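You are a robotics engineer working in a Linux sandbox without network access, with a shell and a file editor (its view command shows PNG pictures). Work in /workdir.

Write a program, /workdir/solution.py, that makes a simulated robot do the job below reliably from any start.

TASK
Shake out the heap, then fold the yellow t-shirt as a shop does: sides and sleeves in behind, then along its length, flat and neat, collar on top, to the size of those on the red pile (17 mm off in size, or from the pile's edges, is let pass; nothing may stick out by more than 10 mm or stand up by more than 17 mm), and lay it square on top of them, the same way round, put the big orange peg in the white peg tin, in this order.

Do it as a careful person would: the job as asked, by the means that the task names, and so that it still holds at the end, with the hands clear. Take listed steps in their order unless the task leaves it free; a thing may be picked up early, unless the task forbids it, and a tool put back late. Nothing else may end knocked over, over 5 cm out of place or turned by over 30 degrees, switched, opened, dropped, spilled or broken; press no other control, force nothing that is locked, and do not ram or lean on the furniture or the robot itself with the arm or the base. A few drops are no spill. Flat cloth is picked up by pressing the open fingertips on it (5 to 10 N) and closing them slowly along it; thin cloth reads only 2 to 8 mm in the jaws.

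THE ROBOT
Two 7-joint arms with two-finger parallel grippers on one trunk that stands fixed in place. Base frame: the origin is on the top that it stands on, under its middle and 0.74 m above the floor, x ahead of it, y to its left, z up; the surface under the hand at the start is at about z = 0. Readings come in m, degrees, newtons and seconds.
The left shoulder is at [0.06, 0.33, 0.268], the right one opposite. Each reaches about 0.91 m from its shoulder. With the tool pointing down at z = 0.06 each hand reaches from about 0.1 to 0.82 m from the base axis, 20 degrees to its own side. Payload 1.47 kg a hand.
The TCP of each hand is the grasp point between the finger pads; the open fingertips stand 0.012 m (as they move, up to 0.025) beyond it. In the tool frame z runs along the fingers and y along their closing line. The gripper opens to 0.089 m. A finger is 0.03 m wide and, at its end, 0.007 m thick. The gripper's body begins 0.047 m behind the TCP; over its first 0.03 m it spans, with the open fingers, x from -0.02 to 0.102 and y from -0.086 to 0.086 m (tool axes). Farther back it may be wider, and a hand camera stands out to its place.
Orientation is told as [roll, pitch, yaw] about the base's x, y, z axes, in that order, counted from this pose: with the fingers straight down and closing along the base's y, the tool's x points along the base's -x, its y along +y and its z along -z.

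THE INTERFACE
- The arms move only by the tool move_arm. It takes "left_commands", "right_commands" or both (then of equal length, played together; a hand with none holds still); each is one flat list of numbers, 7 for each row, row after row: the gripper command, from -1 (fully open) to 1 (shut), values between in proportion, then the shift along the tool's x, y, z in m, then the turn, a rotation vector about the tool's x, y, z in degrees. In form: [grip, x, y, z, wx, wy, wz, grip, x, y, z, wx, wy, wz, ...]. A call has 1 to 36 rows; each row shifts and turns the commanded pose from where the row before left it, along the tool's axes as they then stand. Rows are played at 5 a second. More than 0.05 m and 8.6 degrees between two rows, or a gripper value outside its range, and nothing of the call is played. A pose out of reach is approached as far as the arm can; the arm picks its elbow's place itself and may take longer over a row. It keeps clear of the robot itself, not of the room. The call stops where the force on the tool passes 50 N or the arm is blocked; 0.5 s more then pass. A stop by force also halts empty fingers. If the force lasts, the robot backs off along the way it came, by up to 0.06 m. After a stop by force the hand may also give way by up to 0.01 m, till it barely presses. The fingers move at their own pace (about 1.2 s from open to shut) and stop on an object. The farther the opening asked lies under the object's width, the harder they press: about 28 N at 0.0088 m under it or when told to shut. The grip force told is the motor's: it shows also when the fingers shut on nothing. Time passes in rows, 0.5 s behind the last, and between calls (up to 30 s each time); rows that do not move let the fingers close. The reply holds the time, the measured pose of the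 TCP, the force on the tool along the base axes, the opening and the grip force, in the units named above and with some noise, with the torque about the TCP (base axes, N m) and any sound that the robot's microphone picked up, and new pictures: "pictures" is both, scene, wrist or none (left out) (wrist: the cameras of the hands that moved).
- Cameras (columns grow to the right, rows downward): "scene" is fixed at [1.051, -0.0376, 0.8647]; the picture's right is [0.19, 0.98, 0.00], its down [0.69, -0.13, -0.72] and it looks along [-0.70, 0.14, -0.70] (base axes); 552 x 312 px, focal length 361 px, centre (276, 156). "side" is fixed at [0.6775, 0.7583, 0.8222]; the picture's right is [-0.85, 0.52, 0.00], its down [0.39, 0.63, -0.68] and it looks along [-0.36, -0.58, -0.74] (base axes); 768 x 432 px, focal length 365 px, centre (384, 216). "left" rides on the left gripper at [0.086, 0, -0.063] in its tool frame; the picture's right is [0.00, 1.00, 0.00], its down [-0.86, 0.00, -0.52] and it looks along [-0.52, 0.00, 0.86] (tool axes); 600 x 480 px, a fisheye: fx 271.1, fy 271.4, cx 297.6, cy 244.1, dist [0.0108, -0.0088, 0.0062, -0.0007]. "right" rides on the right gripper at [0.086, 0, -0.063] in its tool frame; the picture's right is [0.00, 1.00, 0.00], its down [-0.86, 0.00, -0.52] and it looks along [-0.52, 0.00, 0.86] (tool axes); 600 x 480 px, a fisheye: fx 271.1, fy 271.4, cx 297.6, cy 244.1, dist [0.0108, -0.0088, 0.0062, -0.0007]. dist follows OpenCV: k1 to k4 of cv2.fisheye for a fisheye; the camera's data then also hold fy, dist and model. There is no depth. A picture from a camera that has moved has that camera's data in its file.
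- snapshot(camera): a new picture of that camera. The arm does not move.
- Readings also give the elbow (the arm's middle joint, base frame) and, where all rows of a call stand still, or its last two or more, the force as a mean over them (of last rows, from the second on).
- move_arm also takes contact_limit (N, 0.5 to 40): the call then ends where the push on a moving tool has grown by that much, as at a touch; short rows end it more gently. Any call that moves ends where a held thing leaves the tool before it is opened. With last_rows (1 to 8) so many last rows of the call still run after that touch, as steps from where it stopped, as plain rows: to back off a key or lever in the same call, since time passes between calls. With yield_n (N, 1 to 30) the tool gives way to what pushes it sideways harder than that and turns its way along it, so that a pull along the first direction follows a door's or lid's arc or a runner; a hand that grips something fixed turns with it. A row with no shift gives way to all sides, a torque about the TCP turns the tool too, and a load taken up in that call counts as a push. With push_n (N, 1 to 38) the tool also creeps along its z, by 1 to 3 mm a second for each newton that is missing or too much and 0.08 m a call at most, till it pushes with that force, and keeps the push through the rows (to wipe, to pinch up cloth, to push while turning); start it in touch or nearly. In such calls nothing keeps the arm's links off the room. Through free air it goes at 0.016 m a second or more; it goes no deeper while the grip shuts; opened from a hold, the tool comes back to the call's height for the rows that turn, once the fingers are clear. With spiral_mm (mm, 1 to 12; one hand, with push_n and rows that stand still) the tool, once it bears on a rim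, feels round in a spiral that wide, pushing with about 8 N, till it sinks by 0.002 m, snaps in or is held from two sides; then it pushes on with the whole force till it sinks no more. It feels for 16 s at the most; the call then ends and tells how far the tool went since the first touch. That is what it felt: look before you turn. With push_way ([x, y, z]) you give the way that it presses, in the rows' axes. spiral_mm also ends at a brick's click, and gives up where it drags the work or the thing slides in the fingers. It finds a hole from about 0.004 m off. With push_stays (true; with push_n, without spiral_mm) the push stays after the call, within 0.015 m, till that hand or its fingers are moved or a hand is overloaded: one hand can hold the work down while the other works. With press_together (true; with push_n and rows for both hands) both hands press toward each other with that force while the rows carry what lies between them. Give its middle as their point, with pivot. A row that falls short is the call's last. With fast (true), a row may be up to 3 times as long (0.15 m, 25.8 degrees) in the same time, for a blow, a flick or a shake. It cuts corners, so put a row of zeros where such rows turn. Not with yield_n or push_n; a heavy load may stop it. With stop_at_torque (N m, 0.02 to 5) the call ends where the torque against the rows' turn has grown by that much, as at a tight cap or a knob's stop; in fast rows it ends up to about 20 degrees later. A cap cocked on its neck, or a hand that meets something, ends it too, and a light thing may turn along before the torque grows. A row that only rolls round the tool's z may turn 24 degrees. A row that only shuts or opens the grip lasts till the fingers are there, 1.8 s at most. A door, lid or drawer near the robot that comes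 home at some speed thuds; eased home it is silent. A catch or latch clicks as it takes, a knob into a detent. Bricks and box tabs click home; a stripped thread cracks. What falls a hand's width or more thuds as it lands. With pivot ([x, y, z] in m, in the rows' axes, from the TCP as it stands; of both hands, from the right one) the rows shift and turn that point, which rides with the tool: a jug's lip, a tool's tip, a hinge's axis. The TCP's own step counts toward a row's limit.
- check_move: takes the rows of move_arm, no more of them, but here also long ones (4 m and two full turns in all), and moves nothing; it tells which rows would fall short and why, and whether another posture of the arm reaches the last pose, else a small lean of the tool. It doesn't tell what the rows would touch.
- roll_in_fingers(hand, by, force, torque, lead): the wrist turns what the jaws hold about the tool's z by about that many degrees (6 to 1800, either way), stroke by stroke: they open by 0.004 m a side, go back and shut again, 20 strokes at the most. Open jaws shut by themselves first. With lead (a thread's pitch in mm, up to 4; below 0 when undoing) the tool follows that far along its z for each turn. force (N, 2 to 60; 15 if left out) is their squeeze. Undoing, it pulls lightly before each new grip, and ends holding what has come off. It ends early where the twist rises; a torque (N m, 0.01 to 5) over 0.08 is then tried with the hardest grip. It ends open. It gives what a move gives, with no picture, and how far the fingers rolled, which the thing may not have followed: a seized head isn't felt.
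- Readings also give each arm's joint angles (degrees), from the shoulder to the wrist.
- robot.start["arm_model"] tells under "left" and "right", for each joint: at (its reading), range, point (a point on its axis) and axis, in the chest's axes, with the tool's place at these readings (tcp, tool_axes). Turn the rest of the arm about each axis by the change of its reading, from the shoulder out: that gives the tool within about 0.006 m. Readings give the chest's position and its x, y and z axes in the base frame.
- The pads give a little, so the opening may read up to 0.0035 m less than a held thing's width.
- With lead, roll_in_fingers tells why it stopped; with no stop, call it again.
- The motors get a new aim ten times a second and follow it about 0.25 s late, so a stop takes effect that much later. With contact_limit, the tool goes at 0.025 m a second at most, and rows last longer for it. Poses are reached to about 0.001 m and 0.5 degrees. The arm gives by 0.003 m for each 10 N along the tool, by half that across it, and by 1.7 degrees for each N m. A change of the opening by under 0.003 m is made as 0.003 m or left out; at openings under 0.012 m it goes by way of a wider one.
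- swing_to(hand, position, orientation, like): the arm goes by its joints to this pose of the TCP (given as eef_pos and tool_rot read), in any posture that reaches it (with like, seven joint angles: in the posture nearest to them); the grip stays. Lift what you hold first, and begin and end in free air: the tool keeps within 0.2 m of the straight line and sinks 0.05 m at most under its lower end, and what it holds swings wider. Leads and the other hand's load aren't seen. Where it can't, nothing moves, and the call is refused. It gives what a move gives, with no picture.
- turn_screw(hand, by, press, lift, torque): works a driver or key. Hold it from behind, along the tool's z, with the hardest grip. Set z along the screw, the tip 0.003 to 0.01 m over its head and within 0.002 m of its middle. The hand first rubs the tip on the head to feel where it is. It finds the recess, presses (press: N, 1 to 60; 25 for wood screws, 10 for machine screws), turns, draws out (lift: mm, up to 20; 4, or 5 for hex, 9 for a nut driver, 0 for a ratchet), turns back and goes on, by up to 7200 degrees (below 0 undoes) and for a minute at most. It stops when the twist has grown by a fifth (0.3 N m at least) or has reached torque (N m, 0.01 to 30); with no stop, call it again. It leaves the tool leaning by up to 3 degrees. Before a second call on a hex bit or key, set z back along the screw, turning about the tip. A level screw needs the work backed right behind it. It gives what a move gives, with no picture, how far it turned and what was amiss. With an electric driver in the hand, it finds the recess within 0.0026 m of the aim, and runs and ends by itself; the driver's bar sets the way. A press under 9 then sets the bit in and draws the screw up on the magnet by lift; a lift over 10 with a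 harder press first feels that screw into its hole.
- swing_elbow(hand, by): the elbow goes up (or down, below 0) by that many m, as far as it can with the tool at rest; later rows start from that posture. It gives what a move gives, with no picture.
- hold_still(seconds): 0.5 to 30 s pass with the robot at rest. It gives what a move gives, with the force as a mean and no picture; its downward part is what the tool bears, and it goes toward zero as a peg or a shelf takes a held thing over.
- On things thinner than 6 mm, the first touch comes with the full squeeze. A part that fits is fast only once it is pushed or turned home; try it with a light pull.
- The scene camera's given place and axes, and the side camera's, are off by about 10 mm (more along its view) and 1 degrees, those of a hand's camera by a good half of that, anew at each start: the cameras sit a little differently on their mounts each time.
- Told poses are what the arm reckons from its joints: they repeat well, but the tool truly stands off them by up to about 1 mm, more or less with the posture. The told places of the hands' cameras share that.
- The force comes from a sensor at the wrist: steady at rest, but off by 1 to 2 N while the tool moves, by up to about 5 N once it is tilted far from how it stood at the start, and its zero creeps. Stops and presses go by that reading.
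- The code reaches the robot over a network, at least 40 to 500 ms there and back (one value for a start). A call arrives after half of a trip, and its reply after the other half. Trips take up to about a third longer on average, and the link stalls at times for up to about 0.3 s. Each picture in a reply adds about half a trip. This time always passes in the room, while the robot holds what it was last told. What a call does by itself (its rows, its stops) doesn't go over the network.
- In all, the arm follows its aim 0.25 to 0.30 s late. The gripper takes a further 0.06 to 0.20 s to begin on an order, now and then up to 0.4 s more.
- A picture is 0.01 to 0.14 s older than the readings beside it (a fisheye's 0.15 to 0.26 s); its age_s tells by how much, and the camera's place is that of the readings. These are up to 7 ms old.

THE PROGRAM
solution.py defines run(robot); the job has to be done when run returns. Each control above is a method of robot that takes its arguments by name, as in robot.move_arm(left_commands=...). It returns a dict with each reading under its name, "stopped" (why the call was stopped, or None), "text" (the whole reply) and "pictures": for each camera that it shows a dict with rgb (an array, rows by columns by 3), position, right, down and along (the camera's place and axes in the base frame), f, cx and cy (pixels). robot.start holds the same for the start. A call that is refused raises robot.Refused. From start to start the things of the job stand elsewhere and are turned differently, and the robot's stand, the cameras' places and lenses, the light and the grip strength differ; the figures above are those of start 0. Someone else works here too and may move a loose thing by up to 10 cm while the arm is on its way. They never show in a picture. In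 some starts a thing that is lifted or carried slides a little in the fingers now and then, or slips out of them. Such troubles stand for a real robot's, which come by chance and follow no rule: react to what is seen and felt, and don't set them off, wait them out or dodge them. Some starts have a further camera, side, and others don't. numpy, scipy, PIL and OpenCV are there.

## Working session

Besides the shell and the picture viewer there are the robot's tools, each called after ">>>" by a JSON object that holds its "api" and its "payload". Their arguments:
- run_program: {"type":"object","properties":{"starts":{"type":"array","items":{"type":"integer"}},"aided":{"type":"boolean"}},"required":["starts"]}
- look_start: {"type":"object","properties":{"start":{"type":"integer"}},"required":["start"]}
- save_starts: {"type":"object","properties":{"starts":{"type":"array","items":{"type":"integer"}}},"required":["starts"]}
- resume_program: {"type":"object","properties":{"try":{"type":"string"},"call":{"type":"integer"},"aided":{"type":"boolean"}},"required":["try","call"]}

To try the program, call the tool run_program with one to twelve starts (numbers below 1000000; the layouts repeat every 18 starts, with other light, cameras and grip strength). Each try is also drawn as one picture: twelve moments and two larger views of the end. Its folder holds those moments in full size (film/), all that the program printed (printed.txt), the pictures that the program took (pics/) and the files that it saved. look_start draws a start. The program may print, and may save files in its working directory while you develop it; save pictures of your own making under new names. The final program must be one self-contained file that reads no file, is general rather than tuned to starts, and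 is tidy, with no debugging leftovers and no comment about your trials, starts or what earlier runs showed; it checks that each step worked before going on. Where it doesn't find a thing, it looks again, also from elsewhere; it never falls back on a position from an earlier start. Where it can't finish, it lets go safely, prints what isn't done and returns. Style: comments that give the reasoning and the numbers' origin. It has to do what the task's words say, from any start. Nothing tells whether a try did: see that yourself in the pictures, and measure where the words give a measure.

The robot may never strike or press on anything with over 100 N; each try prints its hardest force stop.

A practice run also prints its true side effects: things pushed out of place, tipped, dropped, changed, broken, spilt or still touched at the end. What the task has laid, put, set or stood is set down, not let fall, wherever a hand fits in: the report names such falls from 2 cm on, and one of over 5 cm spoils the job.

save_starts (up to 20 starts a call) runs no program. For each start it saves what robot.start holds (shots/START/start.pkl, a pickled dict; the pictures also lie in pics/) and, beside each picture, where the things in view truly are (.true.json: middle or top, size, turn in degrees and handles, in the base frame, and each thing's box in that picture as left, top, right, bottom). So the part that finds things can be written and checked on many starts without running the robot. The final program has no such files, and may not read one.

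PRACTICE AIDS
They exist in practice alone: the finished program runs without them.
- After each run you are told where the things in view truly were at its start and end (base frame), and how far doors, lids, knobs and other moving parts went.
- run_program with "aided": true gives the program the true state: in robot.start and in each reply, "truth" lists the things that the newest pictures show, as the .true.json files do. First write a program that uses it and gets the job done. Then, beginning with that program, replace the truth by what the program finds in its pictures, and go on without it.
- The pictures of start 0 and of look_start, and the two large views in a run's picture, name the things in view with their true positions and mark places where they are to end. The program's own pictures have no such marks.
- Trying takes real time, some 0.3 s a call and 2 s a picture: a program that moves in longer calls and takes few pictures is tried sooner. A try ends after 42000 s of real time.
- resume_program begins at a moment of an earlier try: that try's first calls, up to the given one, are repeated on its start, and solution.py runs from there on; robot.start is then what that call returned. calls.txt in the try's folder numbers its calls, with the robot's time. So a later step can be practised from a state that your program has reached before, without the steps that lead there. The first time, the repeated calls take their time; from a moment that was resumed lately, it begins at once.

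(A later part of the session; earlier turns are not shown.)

>>> {"api": "run_program", "payload": {"starts": [108,110,112,113,114,115,117,118,119,121,124,125], "aided": true}}

```text
start 108: the program ran to its end; ended at 841 s after 302 calls; force stops 0; side effects: none; picture: runs/023_start108/film.png
truly, at the start (base frame, m): yellow t-shirt middle [0.572, 0.541, 0.032], its own corners (two of the hem, then the upper outer ends) [[0.494, 0.527, 0.001], [0.565, 0.544, 0.001], [0.633, 0.45, 0.001], [0.508, 0.611, 0.001]], the middle of its top edge [0.658, 0.529, 0.005], 20% lying open; big orange peg middle [0.241, -0.28, 0.008], turned 5.0 degrees; white peg tin top [0.376, -0.403, 0.004], turned 172.0 degrees; folded red t-shirt middle [0.24, 0.526, 0.031], turned -110.0 degrees; folded red t-shirt middle [0.236, 0.533, 0.01], turned -112.0 degrees; orange hand towel middle [0.79, 0.152, 0.573], its own corners [[0.786, 0.301, 0.428], [0.772, 0.008, 0.423], [0.793, 0.004, 0.432], [0.798, 0.301, 0.427]], 5% lying open
truly, at the end (base frame, m): yellow t-shirt middle [0.319, -0.004, 0.012], its own corners (two of the hem, then the upper outer ends) [[0.276, 0.198, 0.008], [0.502, 0.148, 0.01], [0.308, 0.074, 0.015], [0.394, -0.114, 0.005]], the middle of its top edge [0.273, -0.165, 0.02], 46% lying open; big orange peg middle [0.379, -0.398, 0.012], turned -91.0 degrees; white peg tin top [0.377, -0.402, 0.004], turned 172.0 degrees; white peg tin middle [0.377, -0.402, 0.03], turned -98.0 degrees; teal swim shorts middle [0.545, -0.371, 0.031], its own corners (two of the hem, then the upper outer ends) [[0.502, -0.339, 0.001], [0.531, -0.451, 0.001], [0.578, -0.413, 0.004], [0.599, -0.378, 0.001]], the middle of its top edge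 [0.655, -0.394, 0.02], 24% lying open; folded red t-shirt middle [0.242, 0.539, 0.031], turned -107.0 degrees; folded red t-shirt middle [0.24, 0.544, 0.01], turned -107.0 degrees
folded 0.189 x 0.230 out 0.001 t 232
laid 0.197 x 0.238 out 0.007 ext 0.206 over [12.  9.  9.  4.] top 0.073 the shirt is not the size of those on the pile
squared 0.197 x 0.237 out 0.006 ext 0.202 over [ 8.  9. 10.  6.] top 0.073 
SETBACK fold_and_stack the shirt would not lie flat
real 11163 calls 302

start 110: the program ran to its end; ended at 881 s after 311 calls; force stops 0; side effects: none; picture: runs/023_start110/film.png
truly, at the start (base frame, m): yellow t-shirt middle [0.523, 0.472, 0.032], its own corners (two of the hem, then the upper outer ends) [[0.444, 0.482, 0.001], [0.517, 0.477, 0.001], [0.553, 0.366, 0.001], [0.483, 0.558, 0.001]], the middle of its top edge [0.601, 0.435, 0.005], 21% lying open; big orange peg middle [0.212, -0.23, 0.008], turned 10.0 degrees; white peg tin top [0.324, -0.349, 0.004], turned 161.0 degrees; orange hand towel middle [0.74, 0.152, 0.573], its own corners [[0.736, 0.301, 0.428], [0.722, 0.008, 0.423], [0.743, 0.004, 0.432], [0.748, 0.301, 0.427]], 5% lying open; folded red t-shirt middle [0.206, 0.546, 0.031], turned -82.0 degrees; teal swim shorts middle [0.495, -0.371, 0.031], its own corners (two of the hem, then the upper outer ends) [[0.452, -0.339, 0.001], [0.481, -0.451, 0.001], [0.528, -0.413, 0.004], [0.549, -0.378, 0.001]], the middle of its top edge [0.605, -0.394, 0.02], 24% lying open
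truly, at the end (base frame, m): yellow t-shirt middle [0.354, 0.053, 0.008], its own corners (two of the hem, then the upper outer ends) [[0.303, -0.167, 0.002], [0.433, -0.005, 0.016], [0.279, 0.275, 0.004], [0.446, -0.083, 0.001]], the middle of its top edge [0.484, 0.138, 0.008], 55% lying open; big orange peg middle [0.325, -0.346, 0.012], turned -91.0 degrees; white peg tin top [0.324, -0.349, 0.004], turned 161.0 degrees; white peg tin middle [0.324, -0.349, 0.03], turned -109.0 degrees; teal swim shorts middle [0.495, -0.371, 0.031], its own corners (two of the hem, then the upper outer ends) [[0.452, -0.339, 0.001], [0.481, -0.451, 0.001], [0.528, -0.413, 0.004], [0.549, -0.378, 0.001]], the middle of its top edge [0.605, -0.394, 0.02], 24% lying open; folded red t-shirt middle [0.205, 0.538, 0.031], turned -79.0 degrees; folded red t-shirt middle [0.2, 0.542, 0.01], turned -79.0 degrees
folded 0.184 x 0.223 out 0.002 t 235
laid 0.189 x 0.227 out 0.004 ext 0.195 over [ 6.  1. -1.  1.] top 0.081 
squared 0.188 x 0.227 out 0.003 ext 0.193 over [ 6.  0. -2.  2.] top 0.081 
SETBACK fold_and_stack the shirt would not lie flat
real 11686 calls 311

start 112: the program ran to its end; ended at 854 s after 443 calls; force stops 0; side effects: none; picture: runs/023_start112/film.png
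truly, at the start (base frame, m): yellow t-shirt middle [0.595, 0.464, 0.032], its own corners (two of the hem, then the upper outer ends) [[0.517, 0.479, 0.001], [0.59, 0.469, 0.001], [0.619, 0.356, 0.001], [0.561, 0.552, 0.001]], the middle of its top edge [0.671, 0.422, 0.005], 20% lying open; big orange peg middle [0.309, -0.285, 0.008], turned -2.0 degrees; white peg tin top [0.42, -0.354, 0.004], turned -151.0 degrees; folded red t-shirt middle [0.304, 0.53, 0.031], turned -102.0 degrees; folded red t-shirt middle [0.299, 0.537, 0.01], turned -105.0 degrees
truly, at the end (base frame, m): yellow t-shirt middle [0.377, 0.015, 0.014], its own corners (two of the hem, then the upper outer ends) [[0.422, 0.208, 0.002], [0.422, 0.059, 0.002], [0.431, -0.205, 0.004], [0.304, 0.213, 0.002]], the middle of its top edge [0.443, 0.038, 0.015], 37% lying open; big orange peg middle [0.309, -0.285, 0.008], turned -2.0 degrees; white peg tin top [0.42, -0.354, 0.004], turned -151.0 degrees; folded red t-shirt middle [0.304, 0.53, 0.031], turned -102.0 degrees; folded red t-shirt middle [0.299, 0.537, 0.01], turned -105.0 degrees; white peg tin middle [0.42, -0.354, 0.03], turned -61.0 degrees; teal swim shorts middle [0.595, -0.371, 0.031], its own corners (two of the hem, then the upper outer ends) [[0.552, -0.339, 0.001], [0.581, -0.451, 0.001], [0.628, -0.413, 0.004], [0.649, -0.379, 0.001]], the middle of its top edge [0.705, -0.394, 0.02], 24% lying open
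truly, parts that move: brown carton back bottom flap turns from 90 (shut) to 0 (open) degrees: 0 at the start, 0 to 0 on the way, 0 at the end
SETBACK find_shirt the shirt is not in sight
SETBACK find_shirt the shirt is not in sight
SETBACK find_shirt the shirt is not in sight
SETBACK find_shirt the shirt is not in sight
SETBACK find_shirt the shirt is not in sight
SETBACK find_shirt the shirt is not in sight
SETBACK find_shirt the shirt is not in sight
SETBACK find_shirt the shirt is not in sight
SETBACK find_shirt the shirt is not in sight
SETBACK find_shirt the shirt is not in sight
SETBACK fold_and_stack the shirt would not lie flat
real 4478 calls 443

start 113: the program ran to its end; ended at 816 s after 301 calls; force stops 0; side effects: none; picture: runs/023_start113/film.png
truly, at the start (base frame, m): yellow t-shirt middle [0.596, 0.316, 0.032], its own corners (two of the hem, then the upper outer ends) [[0.518, 0.305, 0.001], [0.589, 0.319, 0.001], [0.653, 0.221, 0.001], [0.536, 0.388, 0.001]], the middle of its top edge [0.682, 0.299, 0.005], 21% lying open; big orange peg middle [0.311, -0.439, 0.008], turned 1.0 degrees; white peg tin top [0.341, -0.543, 0.004], turned 21.0 degrees; folded red t-shirt middle [0.32, 0.402, 0.031], turned -95.0 degrees; folded red t-shirt middle [0.314, 0.408, 0.01], turned -98.0 degrees
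truly, at the end (base frame, m): yellow t-shirt middle [0.32, -0.026, 0.017], its own corners (two of the hem, then the upper outer ends) [[0.321, 0.133, 0.002], [0.374, 0.105, 0.008], [0.335, -0.105, 0.014], [0.396, 0.009, 0.009]], the middle of its top edge [0.25, -0.105, 0.046], 35% lying open; big orange peg middle [0.34, -0.538, 0.012], turned -90.0 degrees; white peg tin top [0.341, -0.543, 0.004], turned 21.0 degrees; white peg tin middle [0.341, -0.543, 0.03], turned 111.0 degrees; folded red t-shirt middle [0.33, 0.401, 0.031], turned -92.0 degrees; folded red t-shirt middle [0.323, 0.404, 0.01], turned -94.0 degrees; teal swim shorts middle [0.595, -0.52, 0.031], its own corners (two of the hem, then the upper outer ends) [[0.552, -0.489, 0.001], [0.582, -0.601, 0.001], [0.628, -0.562, 0.004], [0.649, -0.528, 0.001]], the middle of its top edge [0.705, -0.544, 0.02], 24% lying open
folded 0.187 x 0.222 out 0.001 t 243
laid 0.191 x 0.228 out 0.005 ext 0.198 over [15. -1. -2.  0.] top 0.078 the shirt does not lie square on the pile
relaid 0.195 x 0.226 out 0.006 ext 0.204 over [ 7. 12. -1.  4.] top 0.077 the shirt is not the size of those on the pile
squared 0.195 x 0.226 out 0.007 ext 0.201 over [ 7.  9. -1.  5.] top 0.077 
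SETBACK fold_and_stack the shirt would not lie flat
real 11934 calls 301

start 114: the program ran to its end; ended at 843 s after 322 calls; force stops 0; side effects: none; picture: runs/023_start114/film.png
truly, at the start (base frame, m): yellow t-shirt middle [0.579, 0.568, 0.032], its own corners (two of the hem, then the upper outer ends) [[0.5, 0.558, 0.001], [0.572, 0.571, 0.001], [0.635, 0.473, 0.001], [0.519, 0.641, 0.001]], the middle of its top edge [0.664, 0.551, 0.005], 21% lying open; big orange peg middle [0.312, -0.164, 0.008], turned -1.0 degrees; white peg tin top [0.39, -0.268, 0.004], turned 177.0 degrees; folded red t-shirt middle [0.359, 0.661, 0.031], turned -92.0 degrees; folded red t-shirt middle [0.353, 0.667, 0.01], turned -95.0 degrees; white peg tin middle [0.39, -0.268, 0.03], turned -93.0 degrees
truly, at the end (base frame, m): yellow t-shirt middle [0.345, 0.659, 0.053], its own corners (two of the hem, then the upper outer ends) [[0.429, 0.692, 0.058], [0.423, 0.631, 0.048], [0.388, 0.613, 0.057], [0.383, 0.624, 0.066]], the middle of its top edge [0.46, 0.673, 0.043], 29% lying open; big orange peg middle [0.39, -0.264, 0.012], turned -89.0 degrees; white peg tin top [0.39, -0.268, 0.004], turned 177.0 degrees; white peg tin middle [0.39, -0.268, 0.03], turned -93.0 degrees; teal swim shorts middle [0.595, -0.271, 0.031], its own corners (two of the hem, then the upper outer ends) [[0.552, -0.239, 0.001], [0.581, -0.351, 0.001], [0.628, -0.313, 0.004], [0.649, -0.279, 0.001]], the middle of its top edge [0.705, -0.294, 0.02], 24% lying open; folded red t-shirt middle [0.358, 0.659, 0.031], turned -91.0 degrees; folded red t-shirt middle [0.35, 0.663, 0.01], turned -90.0 degrees
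folded 0.176 x 0.226 out 0.002 t 216
laid 0.188 x 0.229 out 0.008 ext 0.199 over [9. 3. 1. 2.] top 0.079 
squared 0.189 x 0.230 out 0.007 ext 0.198 over [9. 3. 2. 2.] top 0.079 
folded 0.186 x 0.229 out 0.002 t 689
laid 0.193 x 0.236 out 0.003 ext 0.196 over [8. 2. 5. 7.] top 0.072 
squared 0.191 x 0.236 out 0.004 ext 0.196 over [8. 1. 4. 6.] top 0.072 
real 11071 calls 322

start 115: the program ran to its end; ended at 793 s after 320 calls; force stops 0; side effects: none; picture: runs/023_start115/film.png
truly, at the start (base frame, m): yellow t-shirt middle [0.564, 0.561, 0.032], its own corners (two of the hem, then the upper outer ends) [[0.485, 0.558, 0.001], [0.558, 0.565, 0.001], [0.612, 0.461, 0.001], [0.511, 0.639, 0.001]], the middle of its top edge [0.648, 0.537, 0.005], 21% lying open; big orange peg middle [0.259, -0.231, 0.008], turned 14.0 degrees; white peg tin top [0.331, -0.358, 0.004], turned -178.0 degrees; folded red t-shirt middle [0.291, 0.521, 0.031], turned -82.0 degrees; folded red t-shirt middle [0.285, 0.526, 0.01], turned -85.0 degrees; orange hand towel middle [0.79, 0.152, 0.573], its own corners [[0.786, 0.301, 0.428], [0.772, 0.008, 0.423], [0.793, 0.004, 0.432], [0.798, 0.301, 0.427]], 5% lying open
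truly, at the end (base frame, m): yellow t-shirt middle [0.398, 0.068, 0.01], its own corners (two of the hem, then the upper outer ends) [[0.348, -0.062, 0.009], [0.391, -0.089, 0.004], [0.54, 0.009, 0.009], [0.244, 0.269, 0.011]], the middle of its top edge [0.483, 0.191, 0.004], 71% lying open; big orange peg middle [0.326, -0.358, 0.012], turned -93.0 degrees; white peg tin top [0.329, -0.359, 0.004], turned -178.0 degrees; white peg tin middle [0.329, -0.359, 0.03], turned -88.0 degrees; folded red t-shirt middle [0.29, 0.52, 0.031], turned -81.0 degrees; teal swim shorts middle [0.545, -0.371, 0.031], its own corners (two of the hem, then the upper outer ends) [[0.502, -0.339, 0.001], [0.531, -0.451, 0.001], [0.578, -0.413, 0.004], [0.599, -0.378, 0.001]], the middle of its top edge [0.655, -0.394, 0.02], 24% lying open; folded red t-shirt middle [0.285, 0.524, 0.01], turned -81.0 degrees
folded 0.190 x 0.229 out 0.003 t 203
laid 0.195 x 0.229 out 0.004 ext 0.202 over [13. -0.  1. -1.] top 0.077 
relaid 0.201 x 0.234 out 0.012 ext 0.217 over [26. -2.  4.  2.] top 0.074 the shirt is not the size of those on the pile
squared 0.200 x 0.233 out 0.010 ext 0.216 over [23.  2.  3.  3.] top 0.074 the shirt is not the size of those on the pile
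FLAW the shirt is not the size of those on the pile
SETBACK fold_and_stack the shirt would not lie flat
real 10642 calls 320

start 117: the program ran to its end; ended at 708 s after 292 calls; force stops 0; side effects: none; picture: runs/023_start117/film.png
truly, at the start (base frame, m): yellow t-shirt middle [0.605, 0.409, 0.032], its own corners (two of the hem, then the upper outer ends) [[0.526, 0.404, 0.001], [0.598, 0.413, 0.001], [0.655, 0.311, 0.001], [0.55, 0.486, 0.001]], the middle of its top edge [0.689, 0.387, 0.005], 21% lying open; big orange peg middle [0.301, -0.406, 0.008], turned -10.0 degrees; white peg tin top [0.366, -0.536, 0.004], turned 156.0 degrees; folded red t-shirt middle [0.294, 0.398, 0.031], turned -77.0 degrees; folded red t-shirt middle [0.287, 0.402, 0.01], turned -80.0 degrees
truly, at the end (base frame, m): yellow t-shirt middle [0.29, 0.394, 0.054], its own corners (two of the hem, then the upper outer ends) [[0.375, 0.382, 0.05], [0.36, 0.454, 0.049], [0.35, 0.394, 0.058], [0.305, 0.316, 0.05]], the middle of its top edge [0.401, 0.418, 0.043], 29% lying open; big orange peg middle [0.368, -0.534, 0.012], turned -92.0 degrees; white peg tin top [0.368, -0.536, 0.004], turned 156.0 degrees; white peg tin middle [0.368, -0.536, 0.03], turned -114.0 degrees; folded red t-shirt middle [0.294, 0.396, 0.031], turned -77.0 degrees; folded red t-shirt middle [0.283, 0.396, 0.01], turned -76.0 degrees; teal swim shorts middle [0.595, -0.521, 0.031], its own corners (two of the hem, then the upper outer ends) [[0.552, -0.489, 0.001], [0.581, -0.601, 0.001], [0.628, -0.563, 0.004], [0.648, -0.529, 0.001]], the middle of its top edge [0.705, -0.544, 0.02], 24% lying open
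folded 0.188 x 0.227 out 0.002 t 213
laid 0.194 x 0.232 out 0.011 ext 0.210 over [ 8. 16.  4.  9.] top 0.071 the shirt is not the size of those on the pile
relaid 0.205 x 0.230 out 0.015 ext 0.227 over [ 9. 33.  2.  9.] top 0.072 the shirt is not the size of those on the pile
FLAW the shirt is not the size of those on the pile
folded 0.192 x 0.223 out 0.002 t 562
laid 0.194 x 0.233 out 0.007 ext 0.203 over [10.  6.  6.  3.] top 0.074 
squared 0.194 x 0.231 out 0.006 ext 0.202 over [9. 6. 4. 4.] top 0.074 
real 8823 calls 292

start 118: the program ran to its end; ended at 733 s after 294 calls; force stops 0; side effects: none; picture: runs/023_start118/film.png
truly, at the start (base frame, m): yellow t-shirt middle [0.442, 0.66, 0.032], its own corners (two of the hem, then the upper outer ends) [[0.364, 0.646, 0.001], [0.435, 0.663, 0.001], [0.503, 0.569, 0.001], [0.378, 0.73, 0.001]], the middle of its top edge [0.528, 0.648, 0.005], 20% lying open; big orange peg middle [0.155, -0.18, 0.008], turned -3.0 degrees; white peg tin top [0.266, -0.276, 0.004], turned 161.0 degrees; folded red t-shirt middle [0.168, 0.646, 0.031], turned -90.0 degrees; folded red t-shirt middle [0.162, 0.651, 0.01], turned -93.0 degrees; orange hand towel middle [0.69, 0.252, 0.573], its own corners [[0.686, 0.401, 0.428], [0.672, 0.108, 0.423], [0.693, 0.104, 0.432], [0.698, 0.401, 0.427]], 5% lying open; teal swim shorts middle [0.445, -0.27, 0.031], its own corners (two of the hem, then the upper outer ends) [[0.402, -0.239, 0.001], [0.431, -0.351, 0.001], [0.478, -0.313, 0.004], [0.499, -0.278, 0.001]], the middle of its top edge [0.555, -0.294, 0.02], 24% lying open
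truly, at the end (base frame, m): yellow t-shirt middle [0.407, 0.145, 0.016], its own corners (two of the hem, then the upper outer ends) [[0.351, 0.042, 0.002], [0.39, -0.082, 0.002], [0.421, 0.2, 0.007], [0.349, 0.298, 0.001]], the middle of its top edge [0.519, 0.281, 0.017], 41% lying open; big orange peg middle [0.268, -0.273, 0.012], turned -92.0 degrees; white peg tin top [0.267, -0.275, 0.004], turned 161.0 degrees; white peg tin middle [0.267, -0.275, 0.03], turned -109.0 degrees; teal swim shorts middle [0.445, -0.27, 0.031], its own corners (two of the hem, then the upper outer ends) [[0.402, -0.239, 0.001], [0.431, -0.351, 0.001], [0.478, -0.313, 0.004], [0.499, -0.278, 0.001]], the middle of its top edge [0.555, -0.294, 0.02], 24% lying open; folded red t-shirt middle [0.166, 0.647, 0.031], turned -88.0 degrees; folded red t-shirt middle [0.163, 0.651, 0.01], turned -87.0 degrees
folded 0.181 x 0.223 out 0.003 t 209
laid 0.193 x 0.232 out 0.006 ext 0.201 over [ 4. 11.  1.  1.] top 0.071 
squared 0.192 x 0.233 out 0.006 ext 0.201 over [ 4. 12.  2.  1.] top 0.072 
SETBACK lay_by_ends the shirt's ends lie too close together
SETBACK lay_by_ends the shirt's ends lie too close together
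SETBACK fold_and_stack the shirt would not lie flat
real 9763 calls 294

start 119: the program ran to its end; ended at 775 s after 320 calls; force stops 1, the hardest at 50 N; side effects: none; picture: runs/023_start119/film.png
truly, at the start (base frame, m): yellow t-shirt middle [0.585, 0.316, 0.032], its own corners (two of the hem, then the upper outer ends) [[0.507, 0.331, 0.001], [0.579, 0.321, 0.001], [0.61, 0.209, 0.001], [0.55, 0.404, 0.001]], the middle of its top edge [0.661, 0.274, 0.005], 21% lying open; big orange peg middle [0.298, -0.511, 0.008], turned -9.0 degrees; white peg tin top [0.368, -0.626, 0.004], turned 142.0 degrees; folded red t-shirt middle [0.345, 0.264, 0.031], turned -94.0 degrees; folded red t-shirt middle [0.339, 0.27, 0.01], turned -96.0 degrees; white peg tin middle [0.368, -0.626, 0.03], turned -128.0 degrees
truly, at the end (base frame, m): yellow t-shirt middle [0.347, -0.056, 0.007], its own corners (two of the hem, then the upper outer ends) [[0.265, 0.077, 0.002], [0.468, -0.069, 0.001], [0.268, -0.323, 0.006], [0.487, 0.101, 0.014]], the middle of its top edge [0.457, -0.149, 0.002], 57% lying open; big orange peg middle [0.298, -0.511, 0.008], turned -9.0 degrees; white peg tin top [0.368, -0.626, 0.004], turned 142.0 degrees; folded red t-shirt middle [0.35, 0.282, 0.031], turned -94.0 degrees; folded red t-shirt middle [0.343, 0.286, 0.01], turned -94.0 degrees; white peg tin middle [0.368, -0.626, 0.03], turned -128.0 degrees; teal swim shorts middle [0.595, -0.62, 0.031], its own corners (two of the hem, then the upper outer ends) [[0.552, -0.589, 0.001], [0.582, -0.701, 0.001], [0.628, -0.662, 0.004], [0.649, -0.628, 0.001]], the middle of its top edge [0.705, -0.644, 0.02], 24% lying open
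SETBACK lay_by_ends stopped in row 3 (left hand): the force on the tool passed its limit at 50 N (the readings
folded 0.188 x 0.230 out 0.002 t 268
laid 0.185 x 0.236 out 0.006 ext 0.193 over [2. 4. 3. 8.] top 0.076 
relaid 0.188 x 0.234 out 0.009 ext 0.201 over [ 8.  7. -2.  9.] top 0.075 
squared 0.189 x 0.232 out 0.007 ext 0.198 over [ 6.  6. -3.  9.] top 0.075 
SETBACK fold_and_stack the shirt would not lie flat
real 11758 calls 320

start 121: the program ran to its end; ended at 568 s after 213 calls; force stops 0; side effects: none; picture: runs/023_start121/film.png
truly, at the start (base frame, m): yellow t-shirt middle [0.541, 0.175, 0.032], its own corners (two of the hem, then the upper outer ends) [[0.462, 0.185, 0.001], [0.535, 0.179, 0.001], [0.57, 0.068, 0.001], [0.502, 0.261, 0.001]], the middle of its top edge [0.619, 0.136, 0.005], 21% lying open; big orange peg middle [0.248, -0.556, 0.008], turned 19.0 degrees; white peg tin top [0.295, -0.683, 0.004], turned -70.0 degrees; orange hand towel middle [0.79, -0.147, 0.573], its own corners [[0.786, 0.002, 0.428], [0.772, -0.292, 0.423], [0.793, -0.296, 0.432], [0.798, 0.001, 0.427]], 5% lying open; white peg tin middle [0.295, -0.683, 0.03], turned 20.0 degrees; folded red t-shirt middle [0.29, 0.216, 0.031], turned -102.0 degrees; teal swim shorts middle [0.545, -0.67, 0.031], its own corners (two of the hem, then the upper outer ends) [[0.502, -0.639, 0.001], [0.532, -0.751, 0.001], [0.578, -0.712, 0.004], [0.599, -0.678, 0.001]], the middle of its top edge [0.655, -0.694, 0.02], 24% lying open; folded red t-shirt middle [0.286, 0.223, 0.01], turned -104.0 degrees
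truly, at the end (base frame, m): yellow t-shirt middle [0.323, -0.134, 0.011], its own corners (two of the hem, then the upper outer ends) [[0.277, -0.411, 0.022], [0.455, -0.209, 0.002], [0.267, 0.084, 0.017], [0.405, -0.095, 0.02]], the middle of its top edge [0.365, 0.015, 0.002], 42% lying open; big orange peg middle [0.293, -0.679, 0.012], turned -90.0 degrees; white peg tin top [0.294, -0.683, 0.004], turned -71.0 degrees; white peg tin middle [0.294, -0.683, 0.03], turned 19.0 degrees; folded red t-shirt middle [0.29, 0.216, 0.031], turned -102.0 degrees; folded red t-shirt middle [0.286, 0.223, 0.01], turned -104.0 degrees; teal swim shorts middle [0.545, -0.67, 0.031], its own corners (two of the hem, then the upper outer ends) [[0.502, -0.639, 0.001], [0.532, -0.751, 0.001], [0.578, -0.712, 0.004], [0.599, -0.678, 0.001]], the middle of its top edge [0.655, -0.694, 0.02], 24% lying open
SETBACK fold_and_stack the left hand holds nothing
SETBACK shake a hand fell short of its place
SETBACK shake a hand fell short of its place
SETBACK shake a hand fell short of its place
SETBACK shake a hand fell short of its place
SETBACK fold_and_stack the shirt would not lie flat
real 7665 calls 213

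start 124: the program ran to its end; ended at 738 s after 270 calls; force stops 0; side effects: none; picture: runs/023_start124/film.png
truly, at the start (base frame, m): yellow t-shirt middle [0.605, 0.315, 0.032], its own corners (two of the hem, then the upper outer ends) [[0.527, 0.329, 0.001], [0.599, 0.32, 0.001], [0.631, 0.208, 0.001], [0.569, 0.402, 0.001]], the middle of its top edge [0.682, 0.274, 0.005], 21% lying open; big orange peg middle [0.296, -0.533, 0.008], turned -4.0 degrees; white peg tin top [0.433, -0.628, 0.004], turned -176.0 degrees; orange hand towel middle [0.84, -0.098, 0.573], its own corners [[0.836, 0.051, 0.428], [0.822, -0.242, 0.423], [0.843, -0.246, 0.432], [0.848, 0.051, 0.427]], 5% lying open
truly, at the end (base frame, m): yellow t-shirt middle [0.359, -0.056, 0.01], its own corners (two of the hem, then the upper outer ends) [[0.459, -0.081, 0.011], [0.256, -0.295, 0.008], [0.491, -0.173, 0.013], [0.253, 0.175, 0.01]], the middle of its top edge [0.451, 0.059, 0.001], 54% lying open; big orange peg middle [0.434, -0.625, 0.012], turned -88.0 degrees; white peg tin top [0.432, -0.628, 0.004], turned -176.0 degrees; white peg tin middle [0.432, -0.628, 0.03], turned -86.0 degrees; folded red t-shirt middle [0.333, 0.318, 0.031], turned -90.0 degrees; teal swim shorts middle [0.595, -0.621, 0.031], its own corners (two of the hem, then the upper outer ends) [[0.552, -0.589, 0.001], [0.581, -0.701, 0.001], [0.628, -0.663, 0.004], [0.648, -0.629, 0.001]], the middle of its top edge [0.705, -0.644, 0.02], 24% lying open; folded red t-shirt middle [0.324, 0.322, 0.01], turned -90.0 degrees
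folded 0.185 x 0.238 out 0.001 t 209
laid 0.187 x 0.238 out 0.006 ext 0.195 over [ 2.  3. -0.  7.] top 0.075 
squared 0.186 x 0.238 out 0.006 ext 0.195 over [ 2.  3. -0.  7.] top 0.075 
SETBACK fold_and_stack the shirt would not lie flat
real 10373 calls 270

start 125: the program ran to its end; ended at 762 s after 292 calls; force stops 0; side effects: none; picture: runs/023_start125/film.png
truly, at the start (base frame, m): yellow t-shirt middle [0.557, 0.663, 0.032], its own corners (two of the hem, then the upper outer ends) [[0.479, 0.651, 0.001], [0.55, 0.666, 0.001], [0.616, 0.57, 0.001], [0.495, 0.734, 0.001]], the middle of its top edge [0.643, 0.649, 0.005], 20% lying open; big orange peg middle [0.257, -0.135, 0.008], turned -9.0 degrees; white peg tin top [0.315, -0.302, 0.004], turned -172.0 degrees; folded red t-shirt middle [0.289, 0.621, 0.031], turned -61.0 degrees; folded red t-shirt middle [0.281, 0.623, 0.01], turned -64.0 degrees; teal swim shorts middle [0.545, -0.271, 0.031], its own corners (two of the hem, then the upper outer ends) [[0.502, -0.239, 0.001], [0.531, -0.351, 0.001], [0.578, -0.313, 0.004], [0.599, -0.278, 0.001]], the middle of its top edge [0.655, -0.294, 0.02], 24% lying open; orange hand towel middle [0.79, 0.252, 0.573], its own corners [[0.786, 0.401, 0.428], [0.772, 0.108, 0.423], [0.793, 0.104, 0.432], [0.798, 0.401, 0.427]], 5% lying open
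truly, at the end (base frame, m): yellow t-shirt middle [0.343, 0.139, 0.007], its own corners (two of the hem, then the upper outer ends) [[0.556, 0.28, 0.005], [0.512, -0.042, 0.007], [0.275, -0.086, 0.007], [0.272, 0.374, 0.011]], the middle of its top edge [0.351, 0.135, 0.006], 68% lying open; big orange peg middle [0.314, -0.303, 0.011], turned -90.0 degrees; white peg tin top [0.315, -0.302, 0.004], turned -172.0 degrees; white peg tin middle [0.315, -0.302, 0.03], turned -82.0 degrees; folded red t-shirt middle [0.283, 0.617, 0.031], turned -58.0 degrees; teal swim shorts middle [0.545, -0.271, 0.031], its own corners (two of the hem, then the upper outer ends) [[0.502, -0.239, 0.001], [0.531, -0.351, 0.001], [0.578, -0.313, 0.004], [0.599, -0.278, 0.001]], the middle of its top edge [0.655, -0.294, 0.02], 24% lying open; folded red t-shirt middle [0.27, 0.613, 0.01], turned -59.0 degrees
folded 0.184 x 0.227 out 0.006 t 215
laid 0.180 x 0.226 out 0.002 ext 0.182 over [ 1. -5. -3.  3.] top 0.081 
relaid 0.181 x 0.228 out 0.007 ext 0.192 over [5. 1. 1. 1.] top 0.08 
squared 0.181 x 0.228 out 0.005 ext 0.189 over [ 3. -0.  0.  1.] top 0.08 
SETBACK fold_and_stack the shirt would not lie flat
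real 11174 calls 292
```

```bash
cd /workdir; ls; wc -l src/*.py job.py; ls runs | tail -30; cat tools/build.sh
```

```text
__pycache__
base.py
exp
job.py
old
pics
runs
shots
solution.py
src
start0
tools
view
vis.py
    53 src/dev.py
   313 src/p1_motion.py
   421 src/p2_vision.py
   632 src/p3_job.py
  1366 job.py
  2785 total
021_start19
021_start27
021_start4
021_start5
021_start8
021_start9
022_start0
022_start1
022_start10
022_start11
022_start12
022_start13
022_start14
022_start15
022_start17
022_start3
022_start6
022_start8
023_start108
023_start110
023_start112
023_start113
023_start114
023_start115
023_start117
023_start118
023_start119
023_start121
023_start124
023_start125
#!/bin/sh
# build.sh [dev suffix]: job.py from the parts; solution.py = job.py (+ dev suffix)
cd /workdir; cat src/p1_motion.py src/p2_vision.py src/p3_job.py > job.py
if [ -n "$1" ]; then cat job.py src/dev.py $1 > solution.py; fi
```

```bash
cd /workdir; cat src/p1_motion.py
```

```text
"""Shake out a heaped t-shirt, fold it as a shop does, lay it on the red pile, put the peg in its tin.

Only the two hand cameras are used, since washing hangs in front of the fixed one. Lengths are in m and
angles in degrees, in the base frame, where the table top is z = 0.
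"""
import contextlib
import itertools

import cv2
import numpy as np
from scipy import ndimage
from scipy.spatial import cKDTree
from scipy.spatial.transform import Rotation

UP = np.array([0.0, 0.0, 1.0])
BOTH = ("left", "right")
SIDE = {"left": 1, "right": -1}
SIDES = np.array([1.0, -1.0])


class Setback(Exception):
    """A step did not come off. The hands let go, and the work goes on from a new look."""


def unit(v):
    return v / (np.linalg.norm(v, axis=-1, keepdims=True) + 1e-12)


def flat(v):
    """Points or directions of two or three numbers, laid into the table's plane."""
    v = np.asarray(v, float)
    return np.concatenate([v[..., :2], np.zeros(v.shape[:-1] + (1,))], axis=-1)


def heading(angle):
    angle = np.radians(angle)
    return np.stack([np.cos(angle), np.sin(angle), 0 * angle], axis=-1)


def azimuth(v):
    return np.degrees(np.arctan2(v[..., 1], v[..., 0]))


def wrap(angle, period=360):
    return (angle + period / 2) % period - period / 2


def angle_between(a, b):
    return abs(wrap(azimuth(a) - azimuth(b)))


def column(values):
    """One number for each hand, shaped so that it scales one vector for each hand."""
    return np.reshape(values, (-1, 1))


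# ---------------------------------------------------------------------------------------------------------
# Moving. A pose is seven numbers: the place of the shut fingertips, the yaw (the azimuth of the hand's camera
# side), the lean (a level vector, as long as the angle by which the fingers point that way), and the gap.
# ---------------------------------------------------------------------------------------------------------

OPEN = 0.089          # the widest gap of the fingers
FINGER_WIDTH = 0.029
TIP = 0.0245          # shut fingertips stand this far beyond the TCP
WRIST = 0.27          # from the TCP back to the wrist, by the arm's model
WRIST_OFFSET = 0.076  # the model's sideways step from the wrist to the forearm
SPAN = (0.145, 0.638)  # from shoulder to forearm's end, a little inside what the elbow's range allows
WRIST_TURN = 160      # the last joint turns 170 degrees either way from the arm's azimuth; 10 are kept in hand
ROW_SHIFT, ROW_TURN = 0.049, 8.5
ROWS_A_CALL = 14
SHOULDER = {hand: np.array([0.06, 0.33 * SIDE[hand], 0.268]) for hand in BOTH}
HAND_DOWN = np.diag([-1.0, 1.0, -1.0])  # the tool's axes at roll, pitch and yaw 0


def tip_rise(gap):
    """How much higher than shut ones the fingertips stand at this gap: they swing on links of 0.055 m."""
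    return TIP + 0.030 - np.sqrt(0.055 ** 2 - (gap / 2 - 0.009) ** 2)


def tool_axes(yaw, lean):
    upright = np.column_stack([heading(yaw), np.cross(-UP, heading(yaw)), -UP])
    return Rotation.from_rotvec(np.cross(-UP, lean), degrees=True).as_matrix() @ upright


def span(hand, tip, lean):
    """How far the arm is stretched, from the shoulder to the forearm's end, when the fingertips are at `tip`."""
    fingers = tool_axes(0.0, lean)[:, 2]
    wrist = tip - (TIP + WRIST) * fingers - SHOULDER[hand]
    along = wrist @ fingers
    return np.hypot(np.linalg.norm(wrist - along * fingers) - WRIST_OFFSET, along)


def tool_frame(hand, pose):
    """The TCP and the axes for a pose; the hand leans out or in as far as it must to reach it."""
    tip, lean = pose[:3], flat(pose[4:6])
    outward = unit(flat(tip - SHOULDER[hand]))
    for _ in range(100):
        stretch = span(hand, tip, lean)
        if SPAN[0] < stretch < SPAN[1]:
            break
        lean = lean + outward * (0.5 if stretch >= SPAN[1] else -0.5)
    axes = tool_axes(pose[3], lean)
    return tip - TIP * axes[:, 2], axes


def stance(hand, edge, inward):
    """The line along which to pinch an edge, and the lean that it takes to reach it.

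    A lean along that line would lift one finger off the table, so the hand leans square to it, and the line
    is turned by up to 30 degrees if that helps. The pinch starts 3 and ends 7 degrees aslant by itself.
    """
    choices = itertools.product((0, -15, 15, -30, 30), range(-35, 36, 5))
    for skew, angle in sorted(choices, key=lambda choice: abs(choice[0]) / 2 + abs(choice[1])):
        line = heading(azimuth(inward) + skew)
        lean = angle * np.cross(UP, line)
        if all(SPAN[0] < span(hand, edge + line * inside, lean + line * aslant) < SPAN[1]
               for inside, aslant in ((0.006, 3), (0.02, 7))):
            return line, lean
    return inward, 0 * UP


def row_between(old, new):
    """The shift and the turn, in the old frame's axes, that lead from one tool frame to the next."""
    turn = Rotation.from_matrix(old[1].T @ new[1]).as_rotvec(degrees=True)
    return old[1].T @ (new[0] - old[0]), turn


def within_turn(hand, place, yaw):
    """The nearest yaw that the last joint can give at this place."""
    arm = azimuth(place - SHOULDER[hand])
    return np.clip(yaw, arm - WRIST_TURN, arm + WRIST_TURN)


class Arms:
    """The robot with its newest readings."""

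    def __init__(self, robot):
        self.robot = robot
        self.reading = dict(robot.start)
        self.gap = {hand: OPEN for hand in BOTH}
        self.lean = {hand: np.zeros(2) for hand in BOTH}  # as last asked for, without what reach added to it

    def call(self, control, **arguments):
        try:
            reply = getattr(self.robot, control)(**arguments)
        except self.robot.Refused as refusal:
            self.reading.update(self.robot.hold_still(seconds=0.5))
            raise Setback(f"the robot refused a move: {refusal}") from refusal
        self.reading.update(reply)
        return reply

    def frame(self, hand):
        axes = Rotation.from_euler("xyz", self.reading[hand + "_tool_rot"], degrees=True).as_matrix()
        return np.array(self.reading[hand + "_eef_pos"], float), axes @ HAND_DOWN

    def pose(self, hand):
        tcp, axes = self.frame(hand)
        tip = tcp + TIP * axes[:, 2]
        lean = unit(flat(axes[:, 2])) * np.degrees(np.arccos(np.clip(-axes[2, 2], -1, 1)))
        upright = Rotation.from_rotvec(np.cross(UP, lean), degrees=True).as_matrix() @ axes
        arm = azimuth(tip - SHOULDER[hand])
        return np.r_[tip, arm + wrap(azimuth(upright[:, 0]) - arm), lean[:2], self.gap[hand]]

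    def opening(self, hand):
        return self.reading[hand + "_opening"]

    def swing(self, hand, at, yaw, lean):
        """Goes by the joints into the plain elbow-up posture, from which the yaw has its whole range."""
        tcp, axes = tool_frame(hand, np.r_[at, yaw, lean[:2]])
        arm = azimuth(tcp - SHOULDER[hand])
        like = [-SIDE[hand] * arm, -25, 0, 130, 0, 85, SIDE[hand] * (yaw - arm)]
        self.call("swing_to", hand=hand, position=tcp.tolist(), like=[float(q) for q in like],
                  orientation=Rotation.from_matrix(axes @ HAND_DOWN).as_euler("xyz", degrees=True).tolist())

    def raise_elbow(self, hand):
        """The upper arm's roll wanders from move to move, till the shoulder locks or the elbows meet.

        This takes it back, and needs free air round the hand. If the robot refuses, the arm stays as it is.
        """
        if abs(self.reading[hand + "_joint angles"][2]) > 20:
            pose = self.pose(hand)
            with contextlib.suppress(Setback):
                self.swing(hand, pose[:3], pose[3], flat(pose[4:6]))

    def move(self, *hands):
        return Move(self, hands)


class Move:
    """A path for one hand, or for two in step. Each argument is one value for all of them or one for each."""

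    def __init__(self, arms, hands):
        self.arms, self.hands = arms, hands
        self.lean = np.array([arms.lean[hand] for hand in hands])
        self.restart()

    def restart(self):
        self.poses = [np.array([self.arms.pose(hand) for hand in self.hands])]
        self.frames = [[self.arms.frame(hand) for hand in self.hands]]

    @property
    def tip(self):
        return self.poses[-1][:, :3]

    @property
    def yaw(self):
        return self.poses[-1][:, 3]

    def to(self, at=None, yaw=None, lean=None, gap=None, rows=1, step=ROW_SHIFT):
        """Goes straight to a pose, in as many rows as the limits of a row ask for."""
        start, goal = self.poses[-1].copy(), self.poses[-1].copy()
        if at is not None:
            goal[:, :3] = at
        if yaw is not None:
            goal[:, 3] = yaw
        if lean is not None:
            self.lean[:] = lean[..., :2]
        if at is not None or lean is not None:
            goal[:, 4:6] = self.lean
        if gap is not None:
            start[:, 6] = goal[:, 6] = gap
        far = max(np.linalg.norm((goal - start)[:, :3], axis=1).max() / step,
                  np.abs(goal - start)[:, 3].max() / ROW_TURN)
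        least = max(rows, int(np.ceil(far)))
        for rows in range(least, least + 40):
            poses = np.linspace(start, goal, rows + 1)[1:]
            frames = [[tool_frame(hand, pose) for hand, pose in zip(self.hands, row)] for row in poses]
            steps = [row_between(old, new) for before, after in zip([self.frames[-1]] + frames, frames)
                     for old, new in zip(before, after)]
            if all(np.linalg.norm(shift) <= max(step, ROW_SHIFT) and np.linalg.norm(turn) <= ROW_TURN
                   for shift, turn in steps):
                self.poses += list(poses)
                self.frames += frames
                return self
        raise Setback("a place is out of reach")

    def by(self, shift, **options):
        return self.to(self.tip + shift, **options)

    def wait(self, rows=1):
        return self.to(rows=rows)

    def play(self, pictures="none", rows_a_call=ROWS_A_CALL, **options):
        """Plays the rows so far and returns the last reply; the path then goes on from where the hands are."""
        count = len(self.poses) - 1
        for part in np.array_split(np.arange(count), -(-count // rows_a_call)):
            commands = {}
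            for k, hand in enumerate(self.hands):
                rows = [np.r_[(1 - 2 * self.poses[i + 1][k, 6] / OPEN,
                               *row_between(self.frames[i][k], self.frames[i + 1][k]))] for i in part]
                commands[hand + "_commands"] = np.concatenate(rows).tolist()
                self.arms.gap[hand], self.arms.lean[hand] = self.poses[part[-1] + 1][k, 6], self.lean[k].copy()
            reply = self.arms.call("move_arm", pictures=pictures if part[-1] == count - 1 else "none",
                                   **commands, **options)
            if reply["stopped"] and "contact_limit" in options:
                break
            short = max(np.linalg.norm(self.arms.frame(hand)[0] - frame[0])
                        for hand, frame in zip(self.hands, self.frames[part[-1] + 1]))
            if reply["stopped"] or short > 0.02:
                raise Setback(reply["stopped"] or "a hand fell short of its place")
        self.restart()
        return reply

    def pinch(self, edge, inward, yaw, sideways, inside=0.024, above=0.06, heights=(0.0, 0.0)):
        """Takes a cloth's edge, one finger pressing it down at `inside` from the edge, the other beside it.

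        The hand moves inward while it shuts: the inner finger stays put, and the outer one pushes the edge up
        against it. `heights` are the aims of the outer and the inner fingertip. The outer one has to skim the
        table, so that no layer slips under it, but pressed onto the bare wood it would jam as it slides.
        """
        rise = heights[1] - heights[0]
        tilt = column(np.radians(np.linalg.norm(sideways, axis=-1)))

        def lean(gap):
            return sideways + inward * np.degrees(np.arcsin(rise / (max(gap, 0.01 + 1.5 * rise) + 0.007)))

        def lower(gap):
            return (UP * np.cos(tilt) - unit(sideways) * np.sin(tilt)) * tip_rise(max(0.02, gap))

        gap = inside + 0.012
        middle = edge + inward * (inside - gap / 2) + UP * (np.mean(heights) + FINGER_WIDTH / 2 * np.sin(tilt))
        self.to(middle + UP * above, yaw, lean(gap), gap).to(middle + UP * (0.016 + rise))
        self.to(middle - lower(gap), rows=2).wait()
        rows = round(gap / 0.012)
        for done in np.arange(1, rows + 1) / rows:
            self.to(middle + inward * 0.4 * gap * done - lower(gap * (1 - done + 1 / rows)), None, lean(gap * (1 - done)), 0)
        return self.wait()

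    def fold_over(self, end, lean=0, turn=0):
        """Carries pinched cloth over to `end` on a tent-shaped way, on which the flap never pulls at its fold."""
        start, yaw, first = self.tip.copy(), self.yaw.copy(), flat(self.lean)
        half = np.linalg.norm(flat(end - start), axis=1, keepdims=True) / 2
        rows = max(6, int(np.ceil(half.max() / 0.013)), int(np.abs(turn).max() / 7.5))
        for k in np.arange(1, rows + 1) / rows:
            s = (k + (1 - np.cos(np.pi * k)) / 2) / 2
            height = half * (0.375 * np.sqrt(max(0, 1 - (2 * s - 1) ** 2)) + 0.45 * (1 - abs(2 * s - 1)))
            self.to(start + (end - start) * s + UP * (height + 0.004 * (k < 1)), yaw + turn * k,
                    first * (1 - k) + unit(flat(start - end)) * lean * k)
        return self

    def release(self, way, gap=0.03):
        """Opens, and strokes the bit that stood between the fingers flat along `way` before it rises."""
        dip = gap / 2 * np.sin(np.radians(np.linalg.norm(self.lean, axis=1)))  # of a leaning hand's lower finger
        self.by(UP * column(dip), gap=gap).by(way * 0.012 + UP * 0.003).by(way * 0.012 + UP * 0.008)
        return self.by(way * 0.006 + UP * 0.02).by(UP * 0.045)

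    def check_hold(self):
        """Shut fingers read 0 when empty and at least 2 mm on cloth."""
        for hand in self.hands:
            if self.arms.opening(hand) < 0.001:
                raise Setback(f"the {hand} hand holds nothing")
        return self
```

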